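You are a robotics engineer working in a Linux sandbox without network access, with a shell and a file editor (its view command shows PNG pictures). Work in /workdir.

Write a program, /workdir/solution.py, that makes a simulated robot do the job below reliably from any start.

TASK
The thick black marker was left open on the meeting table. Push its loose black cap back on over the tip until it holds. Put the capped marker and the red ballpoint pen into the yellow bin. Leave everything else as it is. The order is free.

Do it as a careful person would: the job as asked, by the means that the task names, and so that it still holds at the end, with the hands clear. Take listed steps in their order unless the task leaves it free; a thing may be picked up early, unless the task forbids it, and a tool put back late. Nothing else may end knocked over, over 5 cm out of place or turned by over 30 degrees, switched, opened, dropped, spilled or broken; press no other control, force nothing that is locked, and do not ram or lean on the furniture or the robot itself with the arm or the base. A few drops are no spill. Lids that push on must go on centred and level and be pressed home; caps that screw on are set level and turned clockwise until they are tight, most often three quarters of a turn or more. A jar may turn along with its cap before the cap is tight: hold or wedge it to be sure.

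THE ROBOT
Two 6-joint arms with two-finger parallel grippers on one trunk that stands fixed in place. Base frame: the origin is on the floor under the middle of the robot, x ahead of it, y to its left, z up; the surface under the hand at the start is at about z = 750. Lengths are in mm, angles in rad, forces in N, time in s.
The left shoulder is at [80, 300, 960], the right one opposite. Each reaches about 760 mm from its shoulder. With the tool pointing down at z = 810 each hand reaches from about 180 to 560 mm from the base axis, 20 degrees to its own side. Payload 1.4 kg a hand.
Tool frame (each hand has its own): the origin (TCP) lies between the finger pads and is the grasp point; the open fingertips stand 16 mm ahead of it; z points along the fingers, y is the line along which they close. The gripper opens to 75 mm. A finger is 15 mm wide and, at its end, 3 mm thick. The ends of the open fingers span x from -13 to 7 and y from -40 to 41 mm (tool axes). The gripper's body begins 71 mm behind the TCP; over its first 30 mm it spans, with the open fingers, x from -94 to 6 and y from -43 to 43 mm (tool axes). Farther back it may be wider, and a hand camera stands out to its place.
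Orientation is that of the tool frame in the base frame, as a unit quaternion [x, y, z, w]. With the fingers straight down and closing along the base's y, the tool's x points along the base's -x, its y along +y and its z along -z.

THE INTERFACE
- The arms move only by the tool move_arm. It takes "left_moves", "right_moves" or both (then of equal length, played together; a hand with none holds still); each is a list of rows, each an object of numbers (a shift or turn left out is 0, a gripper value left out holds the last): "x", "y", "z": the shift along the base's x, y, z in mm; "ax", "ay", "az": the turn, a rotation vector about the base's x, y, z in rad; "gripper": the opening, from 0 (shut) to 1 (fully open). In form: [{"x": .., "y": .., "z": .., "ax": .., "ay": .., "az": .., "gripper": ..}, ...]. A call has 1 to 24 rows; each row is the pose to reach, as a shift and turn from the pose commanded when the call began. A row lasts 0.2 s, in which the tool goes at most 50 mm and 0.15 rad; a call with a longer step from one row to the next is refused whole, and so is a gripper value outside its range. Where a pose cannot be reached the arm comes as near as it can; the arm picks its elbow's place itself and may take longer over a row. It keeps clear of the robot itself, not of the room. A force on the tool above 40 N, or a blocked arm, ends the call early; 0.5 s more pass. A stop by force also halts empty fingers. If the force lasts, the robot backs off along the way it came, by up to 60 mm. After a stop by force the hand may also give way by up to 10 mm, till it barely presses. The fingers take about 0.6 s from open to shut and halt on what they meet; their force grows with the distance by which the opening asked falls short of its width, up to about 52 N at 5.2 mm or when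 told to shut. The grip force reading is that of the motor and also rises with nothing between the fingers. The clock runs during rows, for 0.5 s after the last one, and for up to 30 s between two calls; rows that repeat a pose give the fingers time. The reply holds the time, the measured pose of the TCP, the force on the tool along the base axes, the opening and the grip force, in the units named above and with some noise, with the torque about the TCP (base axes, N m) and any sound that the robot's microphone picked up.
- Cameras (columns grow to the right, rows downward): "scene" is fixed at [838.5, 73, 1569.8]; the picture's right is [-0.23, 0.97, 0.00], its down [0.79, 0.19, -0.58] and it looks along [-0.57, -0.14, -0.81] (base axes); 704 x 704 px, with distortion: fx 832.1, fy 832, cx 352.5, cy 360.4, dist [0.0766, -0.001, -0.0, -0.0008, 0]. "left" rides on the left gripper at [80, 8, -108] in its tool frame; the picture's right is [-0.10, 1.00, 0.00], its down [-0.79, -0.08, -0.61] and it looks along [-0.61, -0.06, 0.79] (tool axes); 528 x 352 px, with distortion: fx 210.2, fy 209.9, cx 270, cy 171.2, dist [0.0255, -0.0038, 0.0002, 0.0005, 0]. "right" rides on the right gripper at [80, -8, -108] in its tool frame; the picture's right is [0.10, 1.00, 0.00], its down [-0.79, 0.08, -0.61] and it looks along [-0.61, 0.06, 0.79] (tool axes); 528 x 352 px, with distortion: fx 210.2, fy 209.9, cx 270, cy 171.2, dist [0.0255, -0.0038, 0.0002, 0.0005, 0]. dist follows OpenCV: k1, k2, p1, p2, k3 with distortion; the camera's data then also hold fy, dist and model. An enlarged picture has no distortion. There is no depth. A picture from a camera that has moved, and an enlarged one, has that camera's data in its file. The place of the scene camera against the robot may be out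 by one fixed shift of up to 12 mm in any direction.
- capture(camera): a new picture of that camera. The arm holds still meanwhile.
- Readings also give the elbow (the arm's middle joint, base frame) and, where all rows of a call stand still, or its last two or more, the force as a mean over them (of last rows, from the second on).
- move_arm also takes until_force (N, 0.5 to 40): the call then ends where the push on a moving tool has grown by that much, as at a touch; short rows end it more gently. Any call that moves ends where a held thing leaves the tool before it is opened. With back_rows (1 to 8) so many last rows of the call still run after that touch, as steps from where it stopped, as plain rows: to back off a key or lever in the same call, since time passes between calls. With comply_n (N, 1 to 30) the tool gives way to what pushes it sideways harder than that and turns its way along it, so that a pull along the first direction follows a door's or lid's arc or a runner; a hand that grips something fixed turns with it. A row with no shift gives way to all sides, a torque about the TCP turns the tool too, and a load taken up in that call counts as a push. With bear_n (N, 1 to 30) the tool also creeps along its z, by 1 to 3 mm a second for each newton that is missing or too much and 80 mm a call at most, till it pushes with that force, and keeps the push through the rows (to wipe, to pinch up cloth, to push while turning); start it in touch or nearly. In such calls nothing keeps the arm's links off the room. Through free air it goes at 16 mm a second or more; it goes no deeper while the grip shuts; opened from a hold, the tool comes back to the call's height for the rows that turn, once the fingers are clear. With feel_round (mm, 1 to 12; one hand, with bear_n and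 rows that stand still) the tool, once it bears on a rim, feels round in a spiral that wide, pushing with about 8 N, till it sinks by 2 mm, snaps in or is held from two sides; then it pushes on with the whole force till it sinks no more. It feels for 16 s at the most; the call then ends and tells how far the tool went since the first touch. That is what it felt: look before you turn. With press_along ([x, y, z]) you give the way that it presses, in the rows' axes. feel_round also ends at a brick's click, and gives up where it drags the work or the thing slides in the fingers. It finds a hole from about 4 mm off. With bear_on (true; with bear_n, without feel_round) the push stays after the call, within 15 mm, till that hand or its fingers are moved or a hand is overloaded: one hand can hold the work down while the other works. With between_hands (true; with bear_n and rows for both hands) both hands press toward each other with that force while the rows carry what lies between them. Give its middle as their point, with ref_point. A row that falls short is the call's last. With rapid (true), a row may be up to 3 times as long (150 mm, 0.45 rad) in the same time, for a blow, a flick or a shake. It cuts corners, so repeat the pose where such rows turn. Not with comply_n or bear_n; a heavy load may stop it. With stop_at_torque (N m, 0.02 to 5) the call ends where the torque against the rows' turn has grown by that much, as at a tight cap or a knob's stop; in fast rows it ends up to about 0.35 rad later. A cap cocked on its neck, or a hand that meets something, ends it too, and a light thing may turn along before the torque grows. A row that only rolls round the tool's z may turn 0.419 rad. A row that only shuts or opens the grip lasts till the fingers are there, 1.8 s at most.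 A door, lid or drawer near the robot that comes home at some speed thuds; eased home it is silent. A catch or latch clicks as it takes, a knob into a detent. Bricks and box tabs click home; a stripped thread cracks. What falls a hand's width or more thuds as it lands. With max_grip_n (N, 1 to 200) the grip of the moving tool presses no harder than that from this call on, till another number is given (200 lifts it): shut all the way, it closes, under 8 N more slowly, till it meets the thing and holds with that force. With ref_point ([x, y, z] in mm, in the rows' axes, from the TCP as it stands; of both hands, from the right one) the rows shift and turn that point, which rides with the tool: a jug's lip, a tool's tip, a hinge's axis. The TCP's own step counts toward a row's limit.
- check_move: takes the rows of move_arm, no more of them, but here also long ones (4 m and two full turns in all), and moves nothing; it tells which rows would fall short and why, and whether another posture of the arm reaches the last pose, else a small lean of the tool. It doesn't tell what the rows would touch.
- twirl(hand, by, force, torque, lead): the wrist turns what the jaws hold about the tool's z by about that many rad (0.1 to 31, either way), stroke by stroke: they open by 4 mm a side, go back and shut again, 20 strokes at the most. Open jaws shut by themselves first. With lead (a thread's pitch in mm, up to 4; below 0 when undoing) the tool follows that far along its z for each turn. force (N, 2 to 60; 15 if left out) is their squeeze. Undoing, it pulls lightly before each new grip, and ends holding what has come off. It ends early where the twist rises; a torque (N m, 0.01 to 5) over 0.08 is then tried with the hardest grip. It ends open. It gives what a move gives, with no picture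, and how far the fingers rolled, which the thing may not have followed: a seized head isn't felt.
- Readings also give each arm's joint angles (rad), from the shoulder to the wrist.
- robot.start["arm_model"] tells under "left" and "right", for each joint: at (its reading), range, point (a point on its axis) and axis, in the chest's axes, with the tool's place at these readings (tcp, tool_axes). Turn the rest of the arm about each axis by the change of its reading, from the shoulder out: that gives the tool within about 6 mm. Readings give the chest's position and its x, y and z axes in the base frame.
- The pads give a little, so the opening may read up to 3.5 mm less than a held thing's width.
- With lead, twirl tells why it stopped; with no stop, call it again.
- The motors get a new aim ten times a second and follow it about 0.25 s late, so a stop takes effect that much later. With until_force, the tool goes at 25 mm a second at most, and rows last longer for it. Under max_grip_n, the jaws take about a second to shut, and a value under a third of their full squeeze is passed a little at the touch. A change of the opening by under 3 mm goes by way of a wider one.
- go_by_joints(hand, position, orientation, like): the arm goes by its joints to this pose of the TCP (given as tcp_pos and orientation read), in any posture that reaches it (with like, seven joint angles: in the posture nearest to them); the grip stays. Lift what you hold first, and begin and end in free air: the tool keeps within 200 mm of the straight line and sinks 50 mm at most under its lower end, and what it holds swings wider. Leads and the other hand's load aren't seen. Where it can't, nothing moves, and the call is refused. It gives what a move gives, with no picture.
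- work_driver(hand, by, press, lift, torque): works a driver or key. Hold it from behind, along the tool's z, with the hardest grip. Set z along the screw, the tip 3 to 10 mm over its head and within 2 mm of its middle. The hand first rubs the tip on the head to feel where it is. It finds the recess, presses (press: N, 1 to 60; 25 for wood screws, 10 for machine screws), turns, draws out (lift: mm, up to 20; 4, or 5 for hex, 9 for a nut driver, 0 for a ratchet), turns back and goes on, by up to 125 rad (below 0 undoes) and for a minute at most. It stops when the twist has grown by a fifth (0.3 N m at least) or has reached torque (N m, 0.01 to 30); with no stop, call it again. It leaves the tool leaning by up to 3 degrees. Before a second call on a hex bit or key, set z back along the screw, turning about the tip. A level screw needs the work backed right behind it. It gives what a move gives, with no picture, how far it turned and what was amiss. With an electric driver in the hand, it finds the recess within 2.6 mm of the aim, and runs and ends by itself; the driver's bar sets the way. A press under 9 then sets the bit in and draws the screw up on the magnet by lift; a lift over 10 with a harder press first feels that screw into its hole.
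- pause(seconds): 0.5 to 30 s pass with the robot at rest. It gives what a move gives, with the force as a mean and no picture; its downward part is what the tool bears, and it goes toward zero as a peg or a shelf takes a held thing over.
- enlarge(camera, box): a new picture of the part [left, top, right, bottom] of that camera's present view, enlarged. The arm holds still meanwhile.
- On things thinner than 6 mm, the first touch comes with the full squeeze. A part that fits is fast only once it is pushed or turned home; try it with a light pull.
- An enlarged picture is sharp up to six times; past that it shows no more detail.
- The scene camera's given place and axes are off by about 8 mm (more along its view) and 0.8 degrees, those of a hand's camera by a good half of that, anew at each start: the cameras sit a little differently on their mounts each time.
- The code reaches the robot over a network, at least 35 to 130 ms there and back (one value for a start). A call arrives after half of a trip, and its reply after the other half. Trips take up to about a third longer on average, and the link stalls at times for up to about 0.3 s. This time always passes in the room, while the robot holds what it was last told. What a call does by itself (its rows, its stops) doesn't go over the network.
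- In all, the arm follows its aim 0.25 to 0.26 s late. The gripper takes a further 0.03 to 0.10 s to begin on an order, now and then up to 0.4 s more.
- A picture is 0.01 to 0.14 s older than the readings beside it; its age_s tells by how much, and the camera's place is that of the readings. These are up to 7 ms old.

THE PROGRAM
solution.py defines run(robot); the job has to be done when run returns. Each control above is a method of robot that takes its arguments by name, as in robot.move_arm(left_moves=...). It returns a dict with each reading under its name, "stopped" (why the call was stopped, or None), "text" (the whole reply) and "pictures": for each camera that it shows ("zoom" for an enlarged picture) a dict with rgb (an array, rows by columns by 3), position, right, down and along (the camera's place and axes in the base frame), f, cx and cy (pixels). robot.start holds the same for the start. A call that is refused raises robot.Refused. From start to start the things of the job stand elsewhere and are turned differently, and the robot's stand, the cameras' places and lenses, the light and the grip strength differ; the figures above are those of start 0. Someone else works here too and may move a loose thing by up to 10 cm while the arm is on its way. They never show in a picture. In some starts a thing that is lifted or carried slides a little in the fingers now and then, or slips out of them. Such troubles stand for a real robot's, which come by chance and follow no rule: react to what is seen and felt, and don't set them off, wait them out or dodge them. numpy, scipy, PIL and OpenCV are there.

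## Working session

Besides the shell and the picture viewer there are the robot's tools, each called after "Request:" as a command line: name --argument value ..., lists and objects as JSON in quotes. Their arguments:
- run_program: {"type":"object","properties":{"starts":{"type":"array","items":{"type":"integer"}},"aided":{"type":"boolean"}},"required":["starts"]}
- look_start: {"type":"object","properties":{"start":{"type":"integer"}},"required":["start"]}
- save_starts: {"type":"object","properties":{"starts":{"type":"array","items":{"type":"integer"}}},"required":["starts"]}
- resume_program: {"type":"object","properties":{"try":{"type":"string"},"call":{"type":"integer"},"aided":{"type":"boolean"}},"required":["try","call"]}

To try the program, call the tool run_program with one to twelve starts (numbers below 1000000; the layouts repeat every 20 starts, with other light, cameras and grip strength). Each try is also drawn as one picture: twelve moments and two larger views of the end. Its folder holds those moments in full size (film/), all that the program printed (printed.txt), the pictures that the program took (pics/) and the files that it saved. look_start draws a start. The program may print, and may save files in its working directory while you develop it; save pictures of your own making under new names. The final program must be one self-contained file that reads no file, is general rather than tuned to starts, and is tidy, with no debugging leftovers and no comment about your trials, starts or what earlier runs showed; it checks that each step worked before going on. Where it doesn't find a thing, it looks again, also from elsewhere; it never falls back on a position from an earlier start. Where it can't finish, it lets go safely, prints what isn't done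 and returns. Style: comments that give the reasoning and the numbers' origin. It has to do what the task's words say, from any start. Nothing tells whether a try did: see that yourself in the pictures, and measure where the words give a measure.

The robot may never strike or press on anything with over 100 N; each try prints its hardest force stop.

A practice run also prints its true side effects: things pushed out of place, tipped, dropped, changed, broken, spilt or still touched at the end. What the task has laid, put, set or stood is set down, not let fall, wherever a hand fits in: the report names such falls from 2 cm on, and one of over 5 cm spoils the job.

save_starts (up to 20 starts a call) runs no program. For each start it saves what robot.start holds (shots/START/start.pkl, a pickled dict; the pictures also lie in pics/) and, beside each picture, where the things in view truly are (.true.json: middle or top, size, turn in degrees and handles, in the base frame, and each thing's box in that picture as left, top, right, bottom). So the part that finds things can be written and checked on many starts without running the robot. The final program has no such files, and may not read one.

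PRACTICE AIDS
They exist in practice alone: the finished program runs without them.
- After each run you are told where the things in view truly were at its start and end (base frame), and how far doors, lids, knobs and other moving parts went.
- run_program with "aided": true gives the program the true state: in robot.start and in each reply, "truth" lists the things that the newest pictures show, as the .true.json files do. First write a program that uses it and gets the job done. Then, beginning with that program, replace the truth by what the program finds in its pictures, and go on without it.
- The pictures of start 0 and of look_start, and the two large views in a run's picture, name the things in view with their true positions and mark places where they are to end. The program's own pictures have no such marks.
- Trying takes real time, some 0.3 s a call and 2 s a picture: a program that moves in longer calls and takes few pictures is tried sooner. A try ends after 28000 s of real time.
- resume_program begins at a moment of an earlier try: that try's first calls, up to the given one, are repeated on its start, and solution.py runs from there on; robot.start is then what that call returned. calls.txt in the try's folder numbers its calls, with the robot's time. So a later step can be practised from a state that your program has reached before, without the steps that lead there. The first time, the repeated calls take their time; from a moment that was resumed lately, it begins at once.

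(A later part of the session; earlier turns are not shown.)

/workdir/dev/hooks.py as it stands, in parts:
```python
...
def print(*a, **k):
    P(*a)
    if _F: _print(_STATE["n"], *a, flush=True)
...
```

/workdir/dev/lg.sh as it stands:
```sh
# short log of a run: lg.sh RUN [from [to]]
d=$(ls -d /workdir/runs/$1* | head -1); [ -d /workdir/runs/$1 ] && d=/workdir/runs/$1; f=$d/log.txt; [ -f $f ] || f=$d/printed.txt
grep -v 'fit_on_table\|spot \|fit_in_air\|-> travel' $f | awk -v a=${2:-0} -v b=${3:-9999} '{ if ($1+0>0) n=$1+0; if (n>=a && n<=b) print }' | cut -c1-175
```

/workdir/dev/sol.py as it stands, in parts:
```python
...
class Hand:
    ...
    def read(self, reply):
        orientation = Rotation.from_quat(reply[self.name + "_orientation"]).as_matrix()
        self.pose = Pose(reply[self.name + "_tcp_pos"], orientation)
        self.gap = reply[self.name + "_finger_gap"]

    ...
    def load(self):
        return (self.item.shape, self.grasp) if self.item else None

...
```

Request:
run_program --starts '[112,113,114,115,116,117,118,119,120,121,123,125]'

```text
start 112: the program ran to its end; ended at 304 s after 177 calls; force stops 0; side effects: none; picture: runs/024_start112/film.png
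truly, at the start (base frame, mm): permanent marker middle [319.0, 152.0, 758.0], turned -97.0 degrees; parts bin middle [579.0, -124.0, 805.0], turned 74.0 degrees; ballpoint pen middle [374.0, -187.0, 755.0], turned -70.0 degrees; pencil middle [460.0, 219.0, 754.0], turned -85.0 degrees; red pen button middle [308.0, -212.0, 755.0], slid to -0.0 (shut 0.0, open 5.0); marker cap middle [301.0, -50.0, 771.0], turned -90.0 degrees; ballpoint pen middle [570.0, 645.0, 755.0], turned 169.0 degrees; cable box lid middle [706.0, -50.0, 748.0], turned to -0.0 degrees (shut 0.0, open 105.0); white pen button middle [688.0, 605.0, 755.0], slid to -0.0 (shut 0.0, open 5.0)
truly, at the end (base frame, mm): permanent marker middle [596.0, -136.0, 766.0], turned 159.0 degrees; parts bin middle [579.0, -124.0, 805.0], turned 74.0 degrees; ballpoint pen middle [612.0, -125.0, 761.0], turned -18.0 degrees; pencil middle [460.0, 219.0, 754.0], turned -85.0 degrees; red pen button middle [592.0, -192.0, 761.0], slid to -0.0 (shut 0.0, open 5.0); marker cap middle [612.0, -84.0, 766.0], turned -18.0 degrees; cable box lid middle [706.0, -50.0, 748.0], turned to -0.0 degrees (shut 0.0, open 105.0)
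truly, parts that move: red pen button slides from 0 (shut) to 5 (open) mm: -0 at the start, -0 to -0 on the way, -0 at the end; cable box lid turns from 0 (shut) to 105 (open) degrees: -0 at the start, -0 to -0 on the way, -0 at the end; white pen button slides from 0 (shut) to 5 (open) mm: -0 at the start, -0 to -0 on the way, -0 at the end

start 113: the program ran to its end; ended at 283 s after 154 calls; force stops 0; side effects: none; picture: runs/024_start113/film.png
truly, at the start (base frame, mm): permanent marker middle [319.0, 102.0, 758.0], turned -97.0 degrees; parts bin middle [588.0, -139.0, 805.0], turned -93.0 degrees; ballpoint pen middle [374.0, -237.0, 755.0], turned -70.0 degrees; red pen button middle [308.0, -262.0, 755.0], slid to -0.0 (shut 0.0, open 5.0); pencil middle [460.0, 169.0, 754.0], turned -85.0 degrees; marker cap middle [301.0, -100.0, 771.0], turned -90.0 degrees; ballpoint pen middle [570.0, 595.0, 755.0], turned 169.0 degrees; cable box lid middle [706.0, -100.0, 748.0], turned to -0.0 degrees (shut 0.0, open 105.0); ballpoint pen middle [657.0, 618.0, 755.0], turned 26.0 degrees; clear pen button middle [584.0, 665.0, 755.0], slid to -0.0 (shut 0.0, open 5.0)
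truly, at the end (base frame, mm): permanent marker middle [612.0, -135.0, 765.0], turned 3.0 degrees; parts bin middle [588.0, -139.0, 805.0], turned -93.0 degrees; ballpoint pen middle [632.0, -143.0, 761.0], turned -174.0 degrees; pencil middle [460.0, 169.0, 754.0], turned -85.0 degrees; marker cap middle [615.0, -189.0, 764.0], turned -177.0 degrees; red pen button middle [623.0, -73.0, 761.0], slid to -0.0 (shut 0.0, open 5.0); cable box lid middle [706.0, -100.0, 748.0], turned to -0.0 degrees (shut 0.0, open 105.0)
truly, parts that move: red pen button slides from 0 (shut) to 5 (open) mm: -0 at the start, -0 to -0 on the way, -0 at the end; cable box lid turns from 0 (shut) to 105 (open) degrees: -0 at the start, -0 to -0 on the way, -0 at the end; clear pen button slides from 0 (shut) to 5 (open) mm: -0 at the start, -0 to -0 on the way, -0 at the end

start 114: the program ran to its end; ended at 324 s after 171 calls; force stops 0; side effects: none; picture: runs/024_start114/film.png
truly, at the start (base frame, mm): permanent marker middle [319.0, 102.0, 758.0], turned -97.0 degrees; parts bin middle [564.0, -99.0, 805.0], turned 6.0 degrees; ballpoint pen middle [374.0, -237.0, 755.0], turned -70.0 degrees; red pen button middle [308.0, -262.0, 755.0], slid to -0.0 (shut 0.0, open 5.0); pencil middle [460.0, 169.0, 754.0], turned -85.0 degrees; marker cap middle [301.0, -100.0, 771.0], turned -90.0 degrees; ballpoint pen middle [570.0, 595.0, 755.0], turned 169.0 degrees; cable box lid middle [706.0, -100.0, 748.0], turned to -0.0 degrees (shut 0.0, open 105.0); ballpoint pen middle [657.0, 618.0, 755.0], turned 26.0 degrees; clear pen button middle [584.0, 665.0, 755.0], slid to -0.0 (shut 0.0, open 5.0)
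truly, at the end (base frame, mm): permanent marker middle [554.0, -95.0, 765.0], turned 87.0 degrees; parts bin middle [564.0, -99.0, 805.0], turned 6.0 degrees; ballpoint pen middle [564.0, -70.0, 761.0], turned -90.0 degrees; pencil middle [460.0, 169.0, 754.0], turned -85.0 degrees; red pen button middle [493.0, -71.0, 761.0], slid to -0.0 (shut 0.0, open 5.0); marker cap middle [608.0, -97.0, 764.0], turned -93.0 degrees; cable box lid middle [706.0, -100.0, 748.0], turned to -0.0 degrees (shut 0.0, open 105.0)
truly, parts that move: red pen button slides from 0 (shut) to 5 (open) mm: -0 at the start, -0 to -0 on the way, -0 at the end; cable box lid turns from 0 (shut) to 105 (open) degrees: -0 at the start, -0 to -0 on the way, -0 at the end; clear pen button slides from 0 (shut) to 5 (open) mm: -0 at the start, -0 to -0 on the way, -0 at the end

start 115: the program ran to its end; ended at 340 s after 186 calls; force stops 0; side effects: none; picture: runs/024_start115/film.png
truly, at the start (base frame, mm): permanent marker middle [319.0, 102.0, 758.0], turned -97.0 degrees; parts bin middle [546.0, -59.0, 805.0], turned 23.0 degrees; ballpoint pen middle [374.0, -237.0, 755.0], turned -70.0 degrees; red pen button middle [308.0, -262.0, 755.0], slid to -0.0 (shut 0.0, open 5.0); pencil middle [460.0, 169.0, 754.0], turned -85.0 degrees; marker cap middle [301.0, -100.0, 771.0], turned -90.0 degrees; ballpoint pen middle [570.0, 595.0, 755.0], turned 169.0 degrees; cable box lid middle [706.0, -100.0, 748.0], turned to -0.0 degrees (shut 0.0, open 105.0); clear pen button middle [584.0, 665.0, 755.0], slid to -0.0 (shut 0.0, open 5.0); ballpoint pen middle [657.0, 618.0, 755.0], turned 26.0 degrees
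truly, at the end (base frame, mm): permanent marker middle [555.0, -80.0, 765.0], turned -46.0 degrees; parts bin middle [539.0, -46.0, 805.0], turned 26.0 degrees; ballpoint pen middle [581.0, -86.0, 761.0], turned -52.0 degrees; pencil middle [460.0, 169.0, 754.0], turned -85.0 degrees; red pen button middle [525.0, -128.0, 761.0], slid to -0.0 (shut 0.0, open 5.0); marker cap middle [595.0, -43.0, 765.0], turned 134.0 degrees; cable box lid middle [706.0, -100.0, 748.0], turned to -0.0 degrees (shut 0.0, open 105.0)
truly, parts that move: red pen button slides from 0 (shut) to 5 (open) mm: -0 at the start, -0 to -0 on the way, -0 at the end; cable box lid turns from 0 (shut) to 105 (open) degrees: -0 at the start, -0 to -0 on the way, -0 at the end; clear pen button slides from 0 (shut) to 5 (open) mm: -0 at the start, -0 to -0 on the way, -0 at the end

start 116: the program ran to its end; ended at 293 s after 161 calls; force stops 0; side effects: none; picture: runs/024_start116/film.png
truly, at the start (base frame, mm): permanent marker middle [419.0, 102.0, 758.0], turned -97.0 degrees; parts bin middle [576.0, -56.0, 805.0], turned -85.0 degrees; ballpoint pen middle [474.0, -237.0, 755.0], turned -70.0 degrees; red pen button middle [408.0, -262.0, 755.0], slid to -0.0 (shut 0.0, open 5.0); marker cap middle [401.0, -100.0, 771.0], turned -90.0 degrees; pencil middle [560.0, 169.0, 754.0], turned -85.0 degrees; ballpoint pen middle [670.0, 595.0, 755.0], turned 169.0 degrees
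truly, at the end (base frame, mm): permanent marker middle [597.0, -49.0, 765.0], turned -3.0 degrees; parts bin middle [573.0, -55.0, 805.0], turned -86.0 degrees; ballpoint pen middle [611.0, -48.0, 761.0], turned -1.0 degrees; pencil middle [560.0, 169.0, 754.0], turned -85.0 degrees; red pen button middle [611.0, -118.0, 761.0], slid to -0.0 (shut 0.0, open 5.0); marker cap middle [601.0, 6.0, 765.0], turned 177.0 degrees
truly, parts that move: red pen button slides from 0 (shut) to 5 (open) mm: -0 at the start, -0 to -0 on the way, -0 at the end; cable box lid turns from 0 (shut) to 105 (open) degrees: -0 at the start, -0 to -0 on the way, -0 at the end

start 117: the program ran to its end; ended at 277 s after 158 calls; force stops 0; side effects: none; picture: runs/024_start117/film.png
truly, at the start (base frame, mm): permanent marker middle [319.0, 202.0, 758.0], turned -97.0 degrees; parts bin middle [509.0, 26.0, 805.0], turned -174.0 degrees; ballpoint pen middle [374.0, -137.0, 755.0], turned -70.0 degrees; pencil middle [460.0, 269.0, 754.0], turned -85.0 degrees; red pen button middle [308.0, -162.0, 755.0], slid to -0.0 (shut 0.0, open 5.0); marker cap middle [301.0, 0.0, 771.0], turned -90.0 degrees; cable box lid middle [706.0, 0.0, 748.0], turned to -0.0 degrees (shut 0.0, open 105.0)
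truly, at the end (base frame, mm): permanent marker middle [516.0, 13.0, 764.0], turned 82.0 degrees; parts bin middle [510.0, 25.0, 805.0], turned -174.0 degrees; ballpoint pen middle [515.0, 57.0, 761.0], turned -73.0 degrees; pencil middle [460.0, 269.0, 754.0], turned -85.0 degrees; red pen button middle [448.0, 35.0, 761.0], slid to -0.0 (shut 0.0, open 5.0); marker cap middle [570.0, 7.0, 764.0], turned -98.0 degrees; usb charger middle [704.0, 55.0, 685.0], turned -90.0 degrees
truly, parts that move: red pen button slides from 0 (shut) to 5 (open) mm: -0 at the start, -0 to -0 on the way, -0 at the end; cable box lid turns from 0 (shut) to 105 (open) degrees: -0 at the start, -0 to -0 on the way, -0 at the end

start 118: the program ran to its end; ended at 292 s after 166 calls; force stops 0; side effects: none; picture: runs/024_start118/film.png
truly, at the start (base frame, mm): permanent marker middle [319.0, 102.0, 758.0], turned -97.0 degrees; parts bin middle [558.0, -50.0, 805.0], turned 8.0 degrees; ballpoint pen middle [374.0, -237.0, 755.0], turned -70.0 degrees; red pen button middle [308.0, -262.0, 755.0], slid to -0.0 (shut 0.0, open 5.0); pencil middle [460.0, 169.0, 754.0], turned -85.0 degrees; marker cap middle [301.0, -100.0, 771.0], turned -90.0 degrees; ballpoint pen middle [570.0, 595.0, 755.0], turned 169.0 degrees; cable box lid middle [706.0, -100.0, 748.0], turned to -0.0 degrees (shut 0.0, open 105.0); ballpoint pen middle [657.0, 618.0, 755.0], turned 26.0 degrees; clear pen button middle [584.0, 665.0, 755.0], slid to -0.0 (shut 0.0, open 5.0)
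truly, at the end (base frame, mm): permanent marker middle [562.0, -35.0, 765.0], turned 87.0 degrees; parts bin middle [560.0, -50.0, 805.0], turned 8.0 degrees; ballpoint pen middle [565.0, -2.0, 761.0], turned -90.0 degrees; pencil middle [460.0, 169.0, 754.0], turned -85.0 degrees; red pen button middle [494.0, -3.0, 761.0], slid to -0.0 (shut 0.0, open 5.0); marker cap middle [616.0, -36.0, 765.0], turned 87.0 degrees; cable box lid middle [706.0, -100.0, 748.0], turned to -0.0 degrees (shut 0.0, open 105.0)
truly, parts that move: red pen button slides from 0 (shut) to 5 (open) mm: -0 at the start, -0 to -0 on the way, -0 at the end; cable box lid turns from 0 (shut) to 105 (open) degrees: -0 at the start, -0 to -0 on the way, -0 at the end; clear pen button slides from 0 (shut) to 5 (open) mm: -0 at the start, -0 to -0 on the way, -0 at the end

start 119: the program ran to its end; ended at 244 s after 147 calls; force stops 0; side effects: none; picture: runs/024_start119/film.png
truly, at the start (base frame, mm): permanent marker middle [319.0, 202.0, 758.0], turned -97.0 degrees; parts bin middle [492.0, 53.0, 805.0], turned -86.0 degrees; ballpoint pen middle [374.0, -137.0, 755.0], turned -70.0 degrees; pencil middle [460.0, 269.0, 754.0], turned -85.0 degrees; red pen button middle [308.0, -162.0, 755.0], slid to -0.0 (shut 0.0, open 5.0); marker cap middle [301.0, 0.0, 771.0], turned -90.0 degrees; cable box lid middle [706.0, 0.0, 748.0], turned to -0.0 degrees (shut 0.0, open 105.0)
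truly, at the end (base frame, mm): permanent marker middle [545.0, 58.0, 765.0], turned -178.0 degrees; parts bin middle [485.0, 54.0, 805.0], turned -86.0 degrees; ballpoint pen middle [505.0, 65.0, 761.0], turned 1.0 degrees; pencil middle [460.0, 269.0, 754.0], turned -85.0 degrees; marker cap middle [542.0, 113.0, 765.0], turned -178.0 degrees; red pen button middle [508.0, -6.0, 761.0], slid to -0.0 (shut 0.0, open 5.0); usb charger middle [704.0, 55.0, 685.0], turned -90.0 degrees; cable box lid middle [706.0, 0.0, 748.0], turned to -0.0 degrees (shut 0.0, open 105.0)
truly, parts that move: red pen button slides from 0 (shut) to 5 (open) mm: -0 at the start, -0 to -0 on the way, -0 at the end; cable box lid turns from 0 (shut) to 105 (open) degrees: -0 at the start, -0 to -0 on the way, -0 at the end

start 120: the program ran to its end; ended at 346 s after 194 calls; force stops 0; side effects: none; picture: runs/024_start120/film.png
truly, at the start (base frame, mm): permanent marker middle [369.0, 152.0, 758.0], turned -97.0 degrees; parts bin middle [564.0, 4.0, 805.0], turned -98.0 degrees; ballpoint pen middle [424.0, -187.0, 755.0], turned -70.0 degrees; red pen button middle [358.0, -212.0, 755.0], slid to -0.0 (shut 0.0, open 5.0); pencil middle [510.0, 219.0, 754.0], turned -85.0 degrees; marker cap middle [351.0, -50.0, 771.0], turned -90.0 degrees; ballpoint pen middle [620.0, 645.0, 755.0], turned 169.0 degrees
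truly, at the end (base frame, mm): permanent marker middle [622.0, 7.0, 765.0], turned 174.0 degrees; parts bin middle [562.0, 6.0, 805.0], turned -98.0 degrees; ballpoint pen middle [596.0, 13.0, 761.0], turned -8.0 degrees; pencil middle [510.0, 219.0, 754.0], turned -85.0 degrees; red pen button middle [586.0, -57.0, 761.0], slid to -0.0 (shut 0.0, open 5.0); marker cap middle [617.0, -47.0, 764.0], turned 174.0 degrees
truly, parts that move: red pen button slides from 0 (shut) to 5 (open) mm: -0 at the start, -0 to -0 on the way, -0 at the end; cable box lid turns from 0 (shut) to 105 (open) degrees: -0 at the start, -0 to -0 on the way, -0 at the end
178 Setback: no hand can get at the marker.

start 121: the program ran to its end; ended at 305 s after 170 calls; force stops 0; side effects: none; picture: runs/024_start121/film.png
truly, at the start (base frame, mm): permanent marker middle [369.0, 152.0, 758.0], turned -97.0 degrees; parts bin middle [601.0, -35.0, 805.0], turned 9.0 degrees; ballpoint pen middle [424.0, -187.0, 755.0], turned -70.0 degrees; red pen button middle [358.0, -212.0, 755.0], slid to -0.0 (shut 0.0, open 5.0); pencil middle [510.0, 219.0, 754.0], turned -85.0 degrees; marker cap middle [351.0, -50.0, 771.0], turned -90.0 degrees; ballpoint pen middle [620.0, 645.0, 755.0], turned 169.0 degrees
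truly, at the end (base frame, mm): permanent marker middle [617.0, -44.0, 775.0], turned 146.0 degrees; parts bin middle [601.0, -34.0, 805.0], turned 9.0 degrees; ballpoint pen middle [632.0, -12.0, 761.0], turned -33.0 degrees; pencil middle [510.0, 219.0, 754.0], turned -85.0 degrees; red pen button middle [595.0, -71.0, 761.0], slid to -0.0 (shut 0.0, open 5.0); marker cap middle [669.0, -58.0, 768.0], turned 84.0 degrees
truly, parts that move: red pen button slides from 0 (shut) to 5 (open) mm: -0 at the start, -0 to -0 on the way, -0 at the end; cable box lid turns from 0 (shut) to 105 (open) degrees: -0 at the start, -0 to -0 on the way, -0 at the end

start 123: the program ran to its end; ended at 298 s after 173 calls; force stops 0; side effects: none; picture: runs/024_start123/film.png
truly, at the start (base frame, mm): permanent marker middle [369.0, 102.0, 758.0], turned -97.0 degrees; parts bin middle [617.0, -105.0, 805.0], turned 4.0 degrees; ballpoint pen middle [424.0, -237.0, 755.0], turned -70.0 degrees; red pen button middle [358.0, -262.0, 755.0], slid to -0.0 (shut 0.0, open 5.0); pencil middle [510.0, 169.0, 754.0], turned -85.0 degrees; marker cap middle [351.0, -100.0, 771.0], turned -90.0 degrees; ballpoint pen middle [620.0, 595.0, 755.0], turned 169.0 degrees; cable box lid middle [756.0, -100.0, 748.0], turned to -0.0 degrees (shut 0.0, open 105.0)
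truly, at the end (base frame, mm): permanent marker middle [625.0, -67.0, 773.0], turned -65.0 degrees; parts bin middle [619.0, -104.0, 805.0], turned 4.0 degrees; ballpoint pen middle [639.0, -78.0, 761.0], turned -96.0 degrees; pencil middle [510.0, 169.0, 754.0], turned -85.0 degrees; red pen button middle [569.0, -72.0, 761.0], slid to -0.0 (shut 0.0, open 5.0); marker cap middle [672.0, -41.0, 766.0], turned -69.0 degrees; cable box lid middle [756.0, -100.0, 748.0], turned to -0.0 degrees (shut 0.0, open 105.0)
truly, parts that move: red pen button slides from 0 (shut) to 5 (open) mm: -0 at the start, -0 to -0 on the way, -0 at the end; cable box lid turns from 0 (shut) to 105 (open) degrees: -0 at the start, -0 to -0 on the way, -0 at the end

start 125: the program ran to its end; ended at 322 s after 193 calls; force stops 0; side effects: none; picture: runs/024_start125/film.png
truly, at the start (base frame, mm): permanent marker middle [369.0, 152.0, 758.0], turned -97.0 degrees; parts bin middle [631.0, -134.0, 805.0], turned 83.0 degrees; ballpoint pen middle [424.0, -187.0, 755.0], turned -70.0 degrees; red pen button middle [358.0, -212.0, 755.0], slid to -0.0 (shut 0.0, open 5.0); pencil middle [510.0, 219.0, 754.0], turned -85.0 degrees; marker cap middle [351.0, -50.0, 771.0], turned -90.0 degrees; ballpoint pen middle [620.0, 645.0, 755.0], turned 169.0 degrees
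truly, at the end (base frame, mm): permanent marker middle [655.0, -141.0, 765.0], turned -8.0 degrees; parts bin middle [631.0, -134.0, 805.0], turned 83.0 degrees; ballpoint pen middle [672.0, -137.0, 761.0], turned -7.0 degrees; pencil middle [510.0, 219.0, 754.0], turned -85.0 degrees; red pen button middle [664.0, -207.0, 761.0], slid to -0.0 (shut 0.0, open 5.0); marker cap middle [661.0, -87.0, 764.0], turned -8.0 degrees
truly, parts that move: red pen button slides from 0 (shut) to 5 (open) mm: -0 at the start, -0 to -0 on the way, -0 at the end; cable box lid turns from 0 (shut) to 105 (open) degrees: -0 at the start, -0 to -0 on the way, -0 at the end
```

```bash
cd /workdir; bash dev/lg.sh 024_start120 165 195 | cut -c1-190; echo; grep "place_in_bin\|confirm\|let_go\|measure_bin\|touch_down" runs/024_start115/log.txt | cut -c1-190; echo;  grep "place_in_bin\|confirm\|let_go\|measure_bin" runs/024_start121/log.txt | cut -c1-190
```

```text
165  271.0   -> shut right 16.0
167  272.9   -> check_grasp right True grasp [-14.8 -0.6 15.2] hd0 el-13 held [313.1 127.6 804.6] hd-119 el-1 
167  272.9 put_away marker
167  272.9    place_in_bin right [-8.3 31.9 21.3] hd4 el-5 room 18.0
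170  280.0   -> check_grasp right True grasp [-15.1 0.3 15.5] hd0 el-13 held [543.9 -30.9 910.2] hd-92 el-8 
171  280.0   -> measure_bin True [558.5 8.6 751.5] hd-97 el0 tilt [ 0.7 -4.2  0. ] 
175  287.4   -> touch_down [591.1 -4.5 790.7] hd-86 lean32 vs goal [4.8 1.9 8.8] F [-4.9, -4.4, 4.1]
175  287.4 let_go right [-55. -45. 135.]
176  289.4   -> grip right 29.9
177  292.4   -> let_go [530.5 -51.2 906.6] hd-86 lean31
177  292.4 put_away marker
177  292.4 find marker
178  292.4   -> confirm True [636.7 22.5 761.3] hd-95 el0 
178  292.4 Setback: no hand can get at the marker.
178  292.4 recover
178  292.4 put_away marker
178  292.4 find marker
178  292.4 overlook [637.  22. 750.]
183  315.9   -> confirm False [636.7 22.5 761.3] hd-95 el0 
187  323.6 overlook [513. 219. 759.]
189  329.4 overlook [558.   9. 751.]
193  339.6   -> confirm True [626.8 17.7 761.8] hd-95 el0 
193  339.6 recover
194  345.7 END real 540 cpu 72

  4    8.3   -> measure_bin True [544.5 -47.5 755.4] hd24 el0 tilt [ 1.6 -0.7  0. ] 
 11   21.0   -> confirm True [372.4 -238.6 753.8] hd20 el0 
 18   39.1   -> touch_down [334.5 -250.8 767.1] hd-159 lean14 vs goal [ 0.2  0.5 -1.6] F [-0.8, -0.7, 5.6]
 22   44.6    place_in_bin right [3.8 -26.4 19.3] hd13 el-6 room 14.5
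 26   52.4   -> measure_bin True [546.0 -53.2 751.2] hd23 el0 tilt [-0.5 -0.9  0. ] 
 33   65.2   -> touch_down [531.2 -93.8 793.0] hd-138 lean20 vs goal [5.6 1.6 7.6] F [-0.9, 1.8, 1.1]
 33   65.2 let_go right [-41.  18. 135.]
 35   69.2   -> let_go [487.3 -77.9 915.4] hd-139 lean19
 36   69.2   -> confirm True [575.6 -94.8 762.4] hd-141 el0 
 42   78.1   -> confirm True [312.8 99.7 753.0] hd-66 el0 
 52   95.0   -> touch_down [321.3 111.6 766.6] hd114 lean0 vs goal [-1.7  1.3  8.1] F [0.1, 0.2, 6.4]
 61  109.1   -> touch_down [320.4 38.9 765.7] hd60 lean3 vs goal [ 0.7 -0.9 -3. ] F [-0.9, -0.1, 5.5]
 61  109.1 let_go left [ 0.  0. 55.]
 63  112.4   -> let_go [320.0 39.2 814.0] hd60 lean3
 64  112.4   -> confirm True [322.8 37.0 754.2] hd-120 el0 
 73  133.5   -> touch_down [316.8 20.4 765.5] hd-119 lean22 vs goal [ 0.8 -0.7  5.1] F [-2.6, 3.9, 6.1]
 83  146.9   -> confirm True [317.4 -97.2 762.1] hd0 el-90 
136  222.2    place_in_bin left [3.7 -6.4 32.7] hd0 el-15 room 8.9
143  244.8   -> touch_down [351.7 147.8 767.1] hd-99 lean23 vs goal [ 3.2 -0.3 -5.1] F [-3.8, 0.2, 5.9]
143  244.8 let_go left [ 0.  0. 55.]
145  248.1   -> let_go [352.8 147.4 816.4] hd-99 lean24
146  248.1   -> confirm True [350.9 160.7 752.4] hd-101 el0 
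155  280.0   -> touch_down [359.8 200.3 765.0] hd78 lean14 vs goal [ 1.  -0.7  2.8] F [-0.3, 0.6, 5.5]
159  286.2    place_in_bin left [-2.7 -35.5 23.4] hd0 el-7 room 13.1
164  297.0   -> measure_bin True [552.2 -53.3 740.0] hd21 el0 tilt [2.4 4.  0. ] 
164  297.0    place_in_bin left [-1.5 -41.4 22.1] hd2 el-6 room 9.1
168  300.2   -> measure_bin True [554.2 -51.6 741.0] hd21 el0 tilt [2.6 4.3 0. ] 
176  312.8   -> touch_down [538.9 -107.5 781.9] hd-147 lean28 vs goal [ 7.7 -6.4  5.2] F [-1.2, 1.9, 2.4]
176  312.8 let_go left [-58.  59. 135.]
178  317.2   -> let_go [465.2 -39.6 889.1] hd-147 lean25
179  317.2   -> confirm False [575.1 -96.8 764.4] hd24 el0 
184  330.4   -> confirm True [555.1 -70.3 766.1] hd45 el0 

  4    7.6   -> measure_bin True [594.5 -33.0 750.6] hd9 el0 tilt [ 1.1 -2.4  0. ] 
 11   19.3   -> confirm True [419.9 -186.1 756.0] hd21 el0 
 22   42.9    place_in_bin right [27.0 10.9 25.4] hd48 el-11 room 11.0
 26   47.9   -> measure_bin True [604.6 -32.6 745.5] hd11 el0 tilt [1.  1.2 0. ] 
 30   56.5 let_go right [-61. -40. 135.]
 32   60.7   -> let_go [544.7 -89.9 908.4] hd-111 lean27
 33   60.7   -> confirm True [633.3 -12.7 760.7] hd58 el0 
 39   70.0   -> confirm True [365.2 146.6 756.8] hd-64 el0 
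 56   98.8 let_go left [ 0.  0. 55.]
 58  102.1   -> let_go [409.6 163.0 814.0] hd80 lean1
 59  102.1   -> confirm True [408.5 159.8 753.3] hd-100 el0 
 78  137.8   -> confirm True [364.1 -49.6 765.2] hd0 el-90 
129  205.3    place_in_bin left [-24.8 54.0 21.2] hd-128 el1 room -5.1
136  236.6 let_go left [ 0.  0. 55.]
138  239.8   -> let_go [390.4 89.0 817.1] hd39 lean22
139  239.8   -> confirm True [378.8 83.9 753.7] hd40 el0 
152  274.3    place_in_bin right [9.9 -21.1 26.4] hd-25 el-9 room 8.1
156  280.5   -> measure_bin True [605.7 -33.5 747.0] hd10 el0 tilt [-0.7  1.3  0. ] 
156  280.5    place_in_bin right [9.1 -19.4 25.8] hd-28 el-9 room 8.3
160  285.8   -> measure_bin True [603.3 -31.1 747.4] hd11 el0 tilt [-0.2  1.1  0. ] 
166  297.1 let_go right [-68.  10. 135.]
168  301.3   -> let_go [502.4 -27.1 910.6] hd159 lean25
169  301.3   -> confirm True [623.1 -43.9 764.9] hd-15 el0 
```

```bash
cd /workdir && awk '$1>=172 && $1<=194' runs/024_start120/log.txt | grep "fit_on\|spot" | cut -c1-170; for f in runs/024_*/log.txt; do echo $f $(grep -c "lay_down" $f) $(grep "place_in_bin" $f | sed 's/.*room//' | tr '\n' ' ') $(grep -c "> measure " $f) $(grep "END" $f); done; cat dev/rp.py | head -80
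```

```text
178  292.4         spot black (-68, 75.0) 0.94/1.00 [635.4 23.0 762.8] hd-95 el0 v [ 3.8 -5.9 -1.6  0.5  1.8  0.6]
178  292.4         fit_on_table black (-68, 75.0) 0.90/1.00 [636.7 22.5 761.3] hd-95 el0 v [ 1.4 -0.5 -1.5  0.3  2.3  0.8]
178  292.4         fit_on_table black (-68, 75.0) 0.31/1.00 [598.2 14.1 764.6] hd-92 el0 v [ 1.3 -0.5  0.2  0.3  0.1 -0.6]
178  292.4         fit_on_table black (-68, 75.0) 0.76/1.00 [634.2 15.4 763.1] hd83 el0 v [-0.5 -0.6  0.3 -0.6  1.8  0.6]
178  292.4         fit_on_table black (-68, 75.0) 0.43/1.00 [597.6 7.2 763.8] hd81 el0 v [ 1.1 -0.4 -0.6 -5.9 -0.5 -0.1]
178  292.4         fit_on_table black (-68, 68.0) 0.79/1.00 [635.2 16.3 761.5] hd-94 el0 v [-1.5 -6.1  0.2  0.6  3.4  0.8]
182  315.9         spot black (-68, 75.0) 0.65/0.70 [663.8 77.9 758.4] hd140 el0 v [  0.6 -14.8  -0.   -3.2  -0.2   0.2]
182  315.9         spot black (-68, 75.0) 0.54/0.78 [573.1 152.4 758.3] hd-40 el0 v [ 3.3  2.4 -0.1  1.5  0.1 -0.1]
182  315.9         spot black (-68, 75.0) 0.53/0.68 [510.0 278.1 758.4] hd-78 el0 v [ 3.6  4.8  0.  -6.2 -0.  -0.1]
183  315.9         spot black (-68, 75.0) 0.49/0.74 [662.3 90.5 758.0] hd160 el0 v [ 4.6 -8.4 -0.4  4.2  0.3  0.8]
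183  315.9         fit_on_table black (-68, 75.0) 0.32/0.73 [662.8 90.2 757.9] hd160 el0 v [ 0.5 -0.3 -0.1  0.   0.4  0.9]
183  315.9         fit_on_table black (-68, 75.0) 0.41/0.77 [664.2 77.7 758.4] hd138 el0 v [ 0.5 -0.2  0.1 -2.6 -0.1 -0.2]
183  315.9         fit_on_table black (-68, 75.0) 0.30/0.71 [654.5 92.4 758.0] hd-21 el0 v [-1.2 -0.5 -0.  -1.9  0.1  1.2]
183  315.9         fit_on_table black (-68, 75.0) 0.36/0.71 [658.1 82.0 758.3] hd-39 el0 v [-0.2 -0.4 -0.1 -0.1 -0.   0.2]
183  315.9         fit_on_table black (-68, 68.0) 0.52/0.74 [665.1 77.5 758.3] hd138 el0 v [ 0.9 -0.1 -0.1  0.4  0.3  0. ]
186  323.6         fit_on_table yellow (0, 0) 0.88/1.00 [557.4 9.5 757.0] hd-98 el0 v [ 0.6  2.1 -0.5  0.1 -0.   0.2]
187  323.6         spot black (-68, 75.0) 0.66/1.00 [513.1 218.7 758.7] hd103 el0 v [ 1.   5.5  0.3 -4.   0.1  0. ]
187  323.6         spot black (-68, 75.0) 0.58/0.76 [497.4 288.7 758.3] hd-79 el0 v [ 3.6 -9.5 -0.1 -1.4 -0.1 -0. ]
189  329.4         spot black (-68, 75.0) 0.57/0.71 [515.7 211.1 758.5] hd102 el0 v [-0.4 -1.5  0.1  6.6 -0.   0. ]
189  329.4         spot black (-68, 75.0) 0.46/0.61 [526.8 199.7 758.5] hd-77 el0 v [-0.6 10.5  0.1 -5.8  0.1  0. ]
189  329.4         spot black (-68, 75.0) 0.38/1.00 [507.9 256.5 758.4] hd107 el0 v [  2.8 -12.7  -0.   -0.4  -0.2  -0. ]
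192  339.6         spot black (-68, 75.0) 0.97/1.00 [623.2 11.8 765.0] hd-95 el0 v [-6.5 -9.9  0.6  6.1  1.9 -0.3]
192  339.6         spot black (-68, 75.0) 0.75/0.70 [623.0 56.5 764.7] hd63 el0 v [ 0.5  6.5  0.3  3.5  0.5 -0.1]
192  339.6         spot black (-68, 75.0) 0.73/1.00 [689.2 3.2 764.6] hd77 el0 v [ 4.4  3.4  0.2  5.9  0.  -0.2]
193  339.6         spot black (-68, 75.0) 0.96/1.00 [626.4 18.1 763.2] hd-95 el0 v [-5.1 -3.9 -1.2  0.4  1.3  0.1]
193  339.6         fit_on_table black (-68, 75.0) 0.94/1.00 [626.8 17.7 761.8] hd-95 el0 v [ 0.4 -0.4 -1.5  0.1  1.6  0.2]
193  339.6         fit_on_table black (-68, 75.0) 0.76/1.00 [625.5 16.9 763.6] hd-95 el0 v [ 2.3  5.1 -1.3  0.2  0.  -0.3]
193  339.6         fit_on_table black (-68, 75.0) 0.81/1.00 [625.5 11.1 763.4] hd83 el0 v [-0.3 -0.   0.1 -0.5  1.2  0.2]
193  339.6         fit_on_table black (-68, 75.0) 0.74/1.00 [623.5 6.6 765.3] hd83 el0 v [ 1.1  1.8  0.4 -0.3  0.8 -0.4]
193  339.6         fit_on_table black (-68, 68.0) 0.83/1.00 [625.4 11.1 761.5] hd-95 el0 v [-1.4 -6.6 -0.3 -0.   2.8  0.1]
runs/024_start112/log.txt 2 19.7 -1.8 19.8 6 177 303.6 END real 483 cpu 58
runs/024_start113/log.txt 2 20.0 -4.1 19.8 3 154 283.0 END real 475 cpu 58
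runs/024_start114/log.txt 2 17.8 -1.5 16.0 3 171 324.3 END real 491 cpu 55
runs/024_start115/log.txt 2 14.5 8.9 13.1 9.1 5 186 340.2 END real 534 cpu 62
runs/024_start116/log.txt 2 19.9 1.7 19.0 3 161 292.5 END real 482 cpu 55
runs/024_start117/log.txt 2 20.3 9.5 20.1 4 158 277.1 END real 450 cpu 59
runs/024_start118/log.txt 2 16.3 4.9 16.6 3 166 292.3 END real 465 cpu 55
runs/024_start119/log.txt 1 20.1 16.6 14.2 4 147 244.1 END real 359 cpu 33
runs/024_start120/log.txt 2 20.1 7.6 18.0 7 194 345.7 END real 540 cpu 72
runs/024_start121/log.txt 2 11.0 -5.1 8.1 8.3 5 170 305.3 END real 494 cpu 60
runs/024_start123/log.txt 2 10.9 9.2 -4.8 11.9 5 173 297.6 END real 496 cpu 63
runs/024_start125/log.txt 2 11.1 -4.7 11.2 9 193 321.8 END real 503 cpu 58
"""Offline access to a recorded run: python rp.py RUN  (replay), or import and use Rec."""
import sys,glob,pickle,os,json
import numpy as np, cv2
class Refused(Exception): pass
class End(BaseException): pass
def rundir(run):
    if os.path.isdir('/workdir/runs/'+run): return '/workdir/runs/'+run
    return [d for d in sorted(glob.glob(f'/workdir/runs/{run}*'))][0]
class Rec:
    def __init__(s,run):
        s.dir=rundir(run); s.log=pickle.load(open(s.dir+'/rec.pkl','rb'))
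        fs=sorted(glob.glob(s.dir+'/pics/*.png'),key=lambda f:int(os.path.basename(f).split('_')[0]))
        s.files={}
        first=[f for f in fs if os.path.basename(f).startswith('000_')]; rest=[f for f in fs if f not in first]
        s.files[0]={os.path.basename(f)[4:-4]:f for f in first}; k=0
        for n,(name,kw,r) in enumerate(s.log):
            if n and r.get('pictures'):
                s.files[n]={}
                for c in r['pictures']:
                    if k<len(rest): s.files[n][c]=rest[k]
                    k+=1
    def reply(s,n):
        r=dict(s.log[n][2])
        if r.get('pictures'):
            r['pictures']={c:{**p,'rgb':np.ascontiguousarray(cv2.imread(s.files[n][c])[...,::-1])} for c,p in r['pictures'].items()}
        return r
class Fake:
    Refused=Refused
    def __init__(s,rec,stop=10**9): s.rec=rec; s.n=0; s.stop=stop; s.start=rec.reply(0)
    def __getattr__(s,name):
        def call(**kw):
            s.n+=1
            if s.n>=len(s.rec.log) or s.n>s.stop: raise End('end of record')
            was=s.rec.log[s.n][0]
            if was!=name:
                if {was,name}=={'capture','enlarge'}:
                    r=s.rec.reply(s.n); p=list(r['pictures'].values())[0]; r['pictures']={'zoom':p,kw['camera']:p}; return r
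                raise End(f'diverged at {s.n}: recorded {was}, asked {name}')
            return s.rec.reply(s.n)
        return call
def replay(run,show=(),stop=None,src=None,cols=3,w=600):
    rec=Rec(run); g={'__name__':'sol','_REPLAY':True}
    code=open(src or rec.dir+'/solution.py').read() if src!='new' else open('/workdir/dev/sol.py').read()+open('/workdir/dev/hooks.py').read()
    exec(compile(code,'sol','exec'),g); ims={}
    import dv
    def _SHOW(name,view,shape,r,args):
        n=g['_STATE']['n']
        if n not in show: return
        key=(n,id(view))
        if key not in ims:
            im=dv.G(view.rgb); im[view.free==0]=(im[view.free==0]*0.75+np.array([0,0,60])).astype(np.uint8)
            cv2.putText(im,str(n),(3,14),0,0.5,(255,255,0)); ims[key]=[im,view,[]]
        for x in (r[:3] if isinstance(r,list) else [r]):
            if x is not None: ims[key][2].append((x.score*min(1,x.seen*2),shape,getattr(x,'seeming',x.pose),name))
    g['_SHOW']=_SHOW
    g['run'](Fake(rec,stop or (max(show) if show else 10**9)))
    out=[]
    for im,view,fits in ims.values():
        best={}
        for f in sorted(fits,key=lambda f:f[0]): best[(f[1].ends,f[3]=='spot')]=f
        for _,shape,pose,name in best.values():
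            P,nn=g['outline'](view,shape,pose,2.0); uv=view.project(pose(P))
            for u,ok in zip(uv,view.shows(uv)):
                if abs(u).max()<5000: cv2.circle(im,(int(round(u[0])),int(round(u[1]))),1,((255,128,0) if name=='spot' else (255,0,0)) if ok else (0,0,255),-1)
        out.append(im)
    if out: dv.save(out,cols,w)
if __name__=='__main__':
    a=sys.argv[2:]; new='new' in a; a=[x for x in a if x!='new']; opt={k:int(v) for k,v in (x.split('=') for x in a if '=' in x)}
    replay(sys.argv[1],[int(x) for x in a if '=' not in x],src='new' if new else None,**opt)
```

```bash
cd /workdir && cat > dev/t46.py <<'EOF'
"""withdrawal from the bin: what was ordered and what was read"""
import sys,glob,pickle,re,numpy as np
np.set_printoptions(suppress=True,precision=1,linewidth=200)
for d in sorted(sum([glob.glob(f'/workdir/runs/{p}*') for p in sys.argv[1:]],[])):
    log=pickle.load(open(d+'/rec.pkl','rb')); L=open(d+'/log.txt').read().splitlines()
    for i,l in enumerate(L):
        m=re.match(r'\s*(\d+)\s+\S+ let_go (\w+) \[(.*)\]',l)
        if not m: continue
        n,h,out=int(m[1]),m[2],np.array(m[3].split(),float)
        if out[2]<100: continue
        e=int(next(x for x in L[i:] if '-> let_go' in x).split()[0])
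        p=lambda k: np.array(log[k][2][h+'_tcp_pos'])
        print(d[-3:],h[0],'bear',p(n)-p(n-1),'open',p(n+1)-p(n),'steps',[round(float((p(k)-p(n+1))[2]),1) for k in range(n+2,e)],'miss',p(e)-p(n)-out,'F',log[n][2][h+'_contact_force'])
EOF
python dev/t46.py 023 024
```

```text
100 r bear [ 3.6  2.2 -8.5] open [5.3 1.7 2.2] steps [] miss [ -5.   -3.8 -14. ] F [-0.4, -1.2, 2.7]
100 r bear [ 7.3  4.4 -1.2] open [ 0.8 -0.3  1.2] steps [] miss [ -5.8  -1.4 -16.7] F [-2.8, -1.6, 4.4]
101 r bear [  5.    2.7 -11.7] open [-2.6 -1.2 -5.3] steps [] miss [ -6.4  -2.3 -14.8] F [0.9, -0.6, 3.4]
101 r bear [  7.4   2.4 -12.2] open [-0.5 -0.2 -1.6] steps [] miss [ -8.9  -3.4 -14.2] F [7.2, 4.0, 2.2]
102 r bear [  4.7   2.  -13.6] open [3.2 0.4 0.5] steps [] miss [ -7.   -2.2 -13.9] F [-2.3, -0.2, 2.9]
102 r bear [ 5.   2.1 -6.9] open [ 0.2 -0.2 -0.9] steps [] miss [ -3.9  -2.4 -17.6] F [-4.8, -2.1, 2.1]
103 r bear [  3.6   1.8 -11.6] open [-1.  -0.4 -3.7] steps [] miss [ -6.2  -1.9 -14.4] F [4.7, -0.1, 1.1]
103 r bear [  6.6   2.2 -13.2] open [-0.6  0.1 -2.2] steps [] miss [ -5.1  -3.8 -11.6] F [-4.7, -1.0, 3.0]
104 r bear [ 5.2  2.9 -7.7] open [3.9 0.4 2. ] steps [] miss [ -5.9  -4.8 -15.6] F [-2.1, -1.4, 3.4]
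104 r bear [ 6.   2.3 -5.7] open [-1.4 -0.6 -2.4] steps [] miss [ -6.5  -3.2 -17.4] F [-0.8, -1.3, 3.4]
105 r bear [  3.3   1.2 -14.2] open [-0.9 -0.6 -3.6] steps [] miss [ -2.4  -2.8 -12.8] F [-2.5, -0.8, 2.6]
105 r bear [ 4.3  1.1 -6.5] open [ 0.1  0.1 -0.1] steps [] miss [ -1.2  -1.6 -11.8] F [4.6, 1.3, 1.1]
106 r bear [  1.8   0.3 -11.4] open [6.1 1.8 3.3] steps [] miss [ -5.2  -1.4 -13.3] F [-3.0, -0.3, 3.2]
106 l bear [  6.5  -5.1 -10.1] open [-0.1  0.3 -1.9] steps [] miss [ -6.2   3.7 -16. ] F [0.3, 0.4, 2.1]
107 r bear [  4.1   2.5 -16.7] open [-0.5 -0.2 -1.3] steps [] miss [-6.  -3.2 -9.7] F [3.2, 0.8, 2.1]
107 r bear [ 6.8  3.2 -6. ] open [-0.1  0.6 -0.8] steps [] miss [ -7.   -0.5 -14.9] F [3.5, 1.3, 2.1]
108 r bear [ 4.6  0.8 -7.1] open [-0.4  0.1 -1.1] steps [] miss [ -1.7  -2.3 -17.6] F [-0.8, -0.1, 2.0]
108 r bear [ 9.6  2.3 -7.3] open [-0.2  0.6  0.9] steps [] miss [ -9.4  -1.2 -18.5] F [-3.0, -1.0, 2.5]
109 r bear [  5.6   3.8 -11.7] open [3.1 0.9 1.7] steps [] miss [ -8.2  -3.7 -11.3] F [-0.3, -0.9, 3.2]
109 l bear [ 6.3 -4.1 -7.7] open [-3.   2.1 -5.7] steps [] miss [ -5.7   4.1 -13.2] F [-2.3, 2.0, 2.1]
110 r bear [  4.4   2.3 -16. ] open [ 0.4  0.  -1. ] steps [] miss [ -5.4  -4.2 -10.1] F [-1.8, 0.5, 1.9]
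110 l bear [  4.2  -2.9 -11.2] open [-1.9  1.3 -4.4] steps [] miss [ -6.2   3.7 -16. ] F [-1.1, 0.5, 0.8]
111 r bear [ 4.2  2.9 -5.8] open [-0.4 -0.5 -1.9] steps [] miss [  0.1  -1.5 -11.6] F [1.6, 0.7, 1.9]
111 r bear [  3.5   2.2 -10. ] open [1.9 4.1 2.1] steps [] miss [ -5.1  -3.1 -13.7] F [0.9, -0.8, 4.1]
112 r bear [ 4.6  2.4 -8.4] open [ 0.4 -0.6  0.3] steps [] miss [ -1.8  -0.2 -12.5] F [0.7, 0.8, 1.8]
112 r bear [ 3.   0.8 -2.1] open [0.1 0.1 1.3] steps [] miss [ -5.   -2.3 -16. ] F [-3.2, -1.8, 4.4]
113 r bear [  5.6   1.5 -11.3] open [1.4 0.1 0.3] steps [] miss [ -6.4  -3.2 -13.3] F [-5.7, -0.1, 2.9]
113 r bear [ 3.1  1.3 -8.7] open [ 0.8  0.2 -0.8] steps [] miss [ -3.   -1.3 -12.2] F [-2.7, -1.0, 3.2]
114 r bear [  2.6   1.2 -12. ] open [-1.7 -0.6 -5. ] steps [] miss [ -6.1  -0.4 -12.8] F [-0.7, -0.2, 2.5]
114 r bear [ 0.2  0.5 -0.8] open [0.6 0.3 1.6] steps [] miss [ -3.9  -2.9 -13.9] F [-1.9, -1.8, 4.7]
115 r bear [ 4.4  2.4 -9.4] open [-0.2 -0.3 -1.6] steps [] miss [ -2.9  -2.1 -12.6] F [-0.9, 1.8, 1.1]
115 l bear [ 5.9 -4.7 -5.2] open [-2.8  1.6 -3.8] steps [] miss [-15.7   8.9 -27.8] F [-1.2, 1.9, 2.4]
116 r bear [ 5.9  2.9 -7. ] open [4.3 0.6 3.7] steps [] miss [ -7.9  -2.1 -17.2] F [-3.1, -1.3, 3.1]
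116 r bear [ 8.   2.1 -0.5] open [0.  0.7 1.9] steps [] miss [-10.2  -4.1 -22.8] F [-1.6, -0.3, 3.9]
117 r bear [  4.7   4.6 -11.3] open [0.5 4.5 1.4] steps [] miss [ -6.8  -4.3 -14.4] F [-0.6, -0.9, 3.2]
117 l bear [ 5.8 -4.1 -5. ] open [ 0.4 -0.1  0.1] steps [] miss [ -3.1   2.  -13.7] F [-5.7, 3.0, 2.1]
118 r bear [ 3.5  2.2 -8.8] open [-1.6 -1.4 -6.6] steps [] miss [ -9.4  -2.4 -14.6] F [0.8, -0.3, 3.2]
118 r bear [  1.4   0.7 -10. ] open [1.4 4.6 2.3] steps [] miss [ -5.7  -2.7 -14. ] F [0.7, -0.8, 5.4]
119 r bear [ 4.5  4.1 -6.7] open [4.1 1.7 2.4] steps [] miss [ -0.4  -5.1 -10.1] F [2.6, 2.2, 2.8]
119 l bear [ 4.8 -1.  -9.9] open [ 1.9 -0.9 -0.1] steps [] miss [ -6.4   6.4 -16.5] F [-1.1, 1.3, 3.2]
120 r bear [ 2.8  0.7 -7.2] open [3.1 0.8 3.5] steps [] miss [ -4.8  -0.9 -15.2] F [-2.7, -1.9, 4.8]
120 r bear [ 5.1  2.5 -2.3] open [ 1.5 -0.5  1.9] steps [] miss [ -5.6  -1.7 -19.1] F [-4.9, -4.4, 4.1]
121 r bear [  4.4   2.7 -11.9] open [-2.7 -1.8 -7.5] steps [] miss [ -4.1  -2.5 -15.2] F [0.2, -0.1, 2.7]
121 r bear [  6.5   2.5 -11.4] open [ 0.1 -0.4 -0.2] steps [] miss [ -8.1  -3.6 -13.2] F [0.2, 0.5, 3.7]
123 r bear [  5.    2.  -10.9] open [-1.2 -0.3 -4.3] steps [] miss [ -5.9  -0.3 -11.5] F [1.7, -0.1, 1.3]
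123 r bear [ 7.5  3.1 -8.5] open [-0.7 -0.1 -3.5] steps [] miss [ -9.4  -1.3 -16.7] F [1.9, 0.1, 3.3]
125 r bear [  3.5   0.9 -13.9] open [-0.1  0.6  0.7] steps [] miss [ -2.6  -1.2 -13.5] F [-6.9, -2.3, 2.7]
125 r bear [ 4.1  1.2 -7.1] open [ 0.2 -0.9  0.4] steps [] miss [ -1.4   0.2 -11.6] F [7.6, 1.2, 0.0]
```

```bash
cd /workdir && python - <<'EOF'
import pickle,numpy as np
np.set_printoptions(suppress=True,precision=1,linewidth=200)
log=pickle.load(open('runs/024_start115/rec.pkl','rb'))
for n in range(166,186):
    name,kw,r=log[n]
    rows=kw.get('left_moves') or kw.get('right_moves')
    h='left' if 'left_moves' in kw or not rows else 'right'
    o=np.array([rows[-1].get(k,0) for k in 'xyz']) if rows else None
    print(n,name,h,len(rows) if rows else '', 'order',o,'moved',np.array(r[h+'_tcp_pos'])-log[n-1][2][h+'_tcp_pos'],'at',np.array(r[h+'_tcp_pos']),'F',r[h+'_contact_force'],r[h+'_finger_gap'])
EOF
cd dev && python rp.py 024_start115 164 168 179 184 w=700 cols=2 >/dev/null; echo ok
```

```text
okTraceback (most recent call last):
  File "<stdin>", line 9, in <module>
KeyError: 'left_tcp_pos'
```

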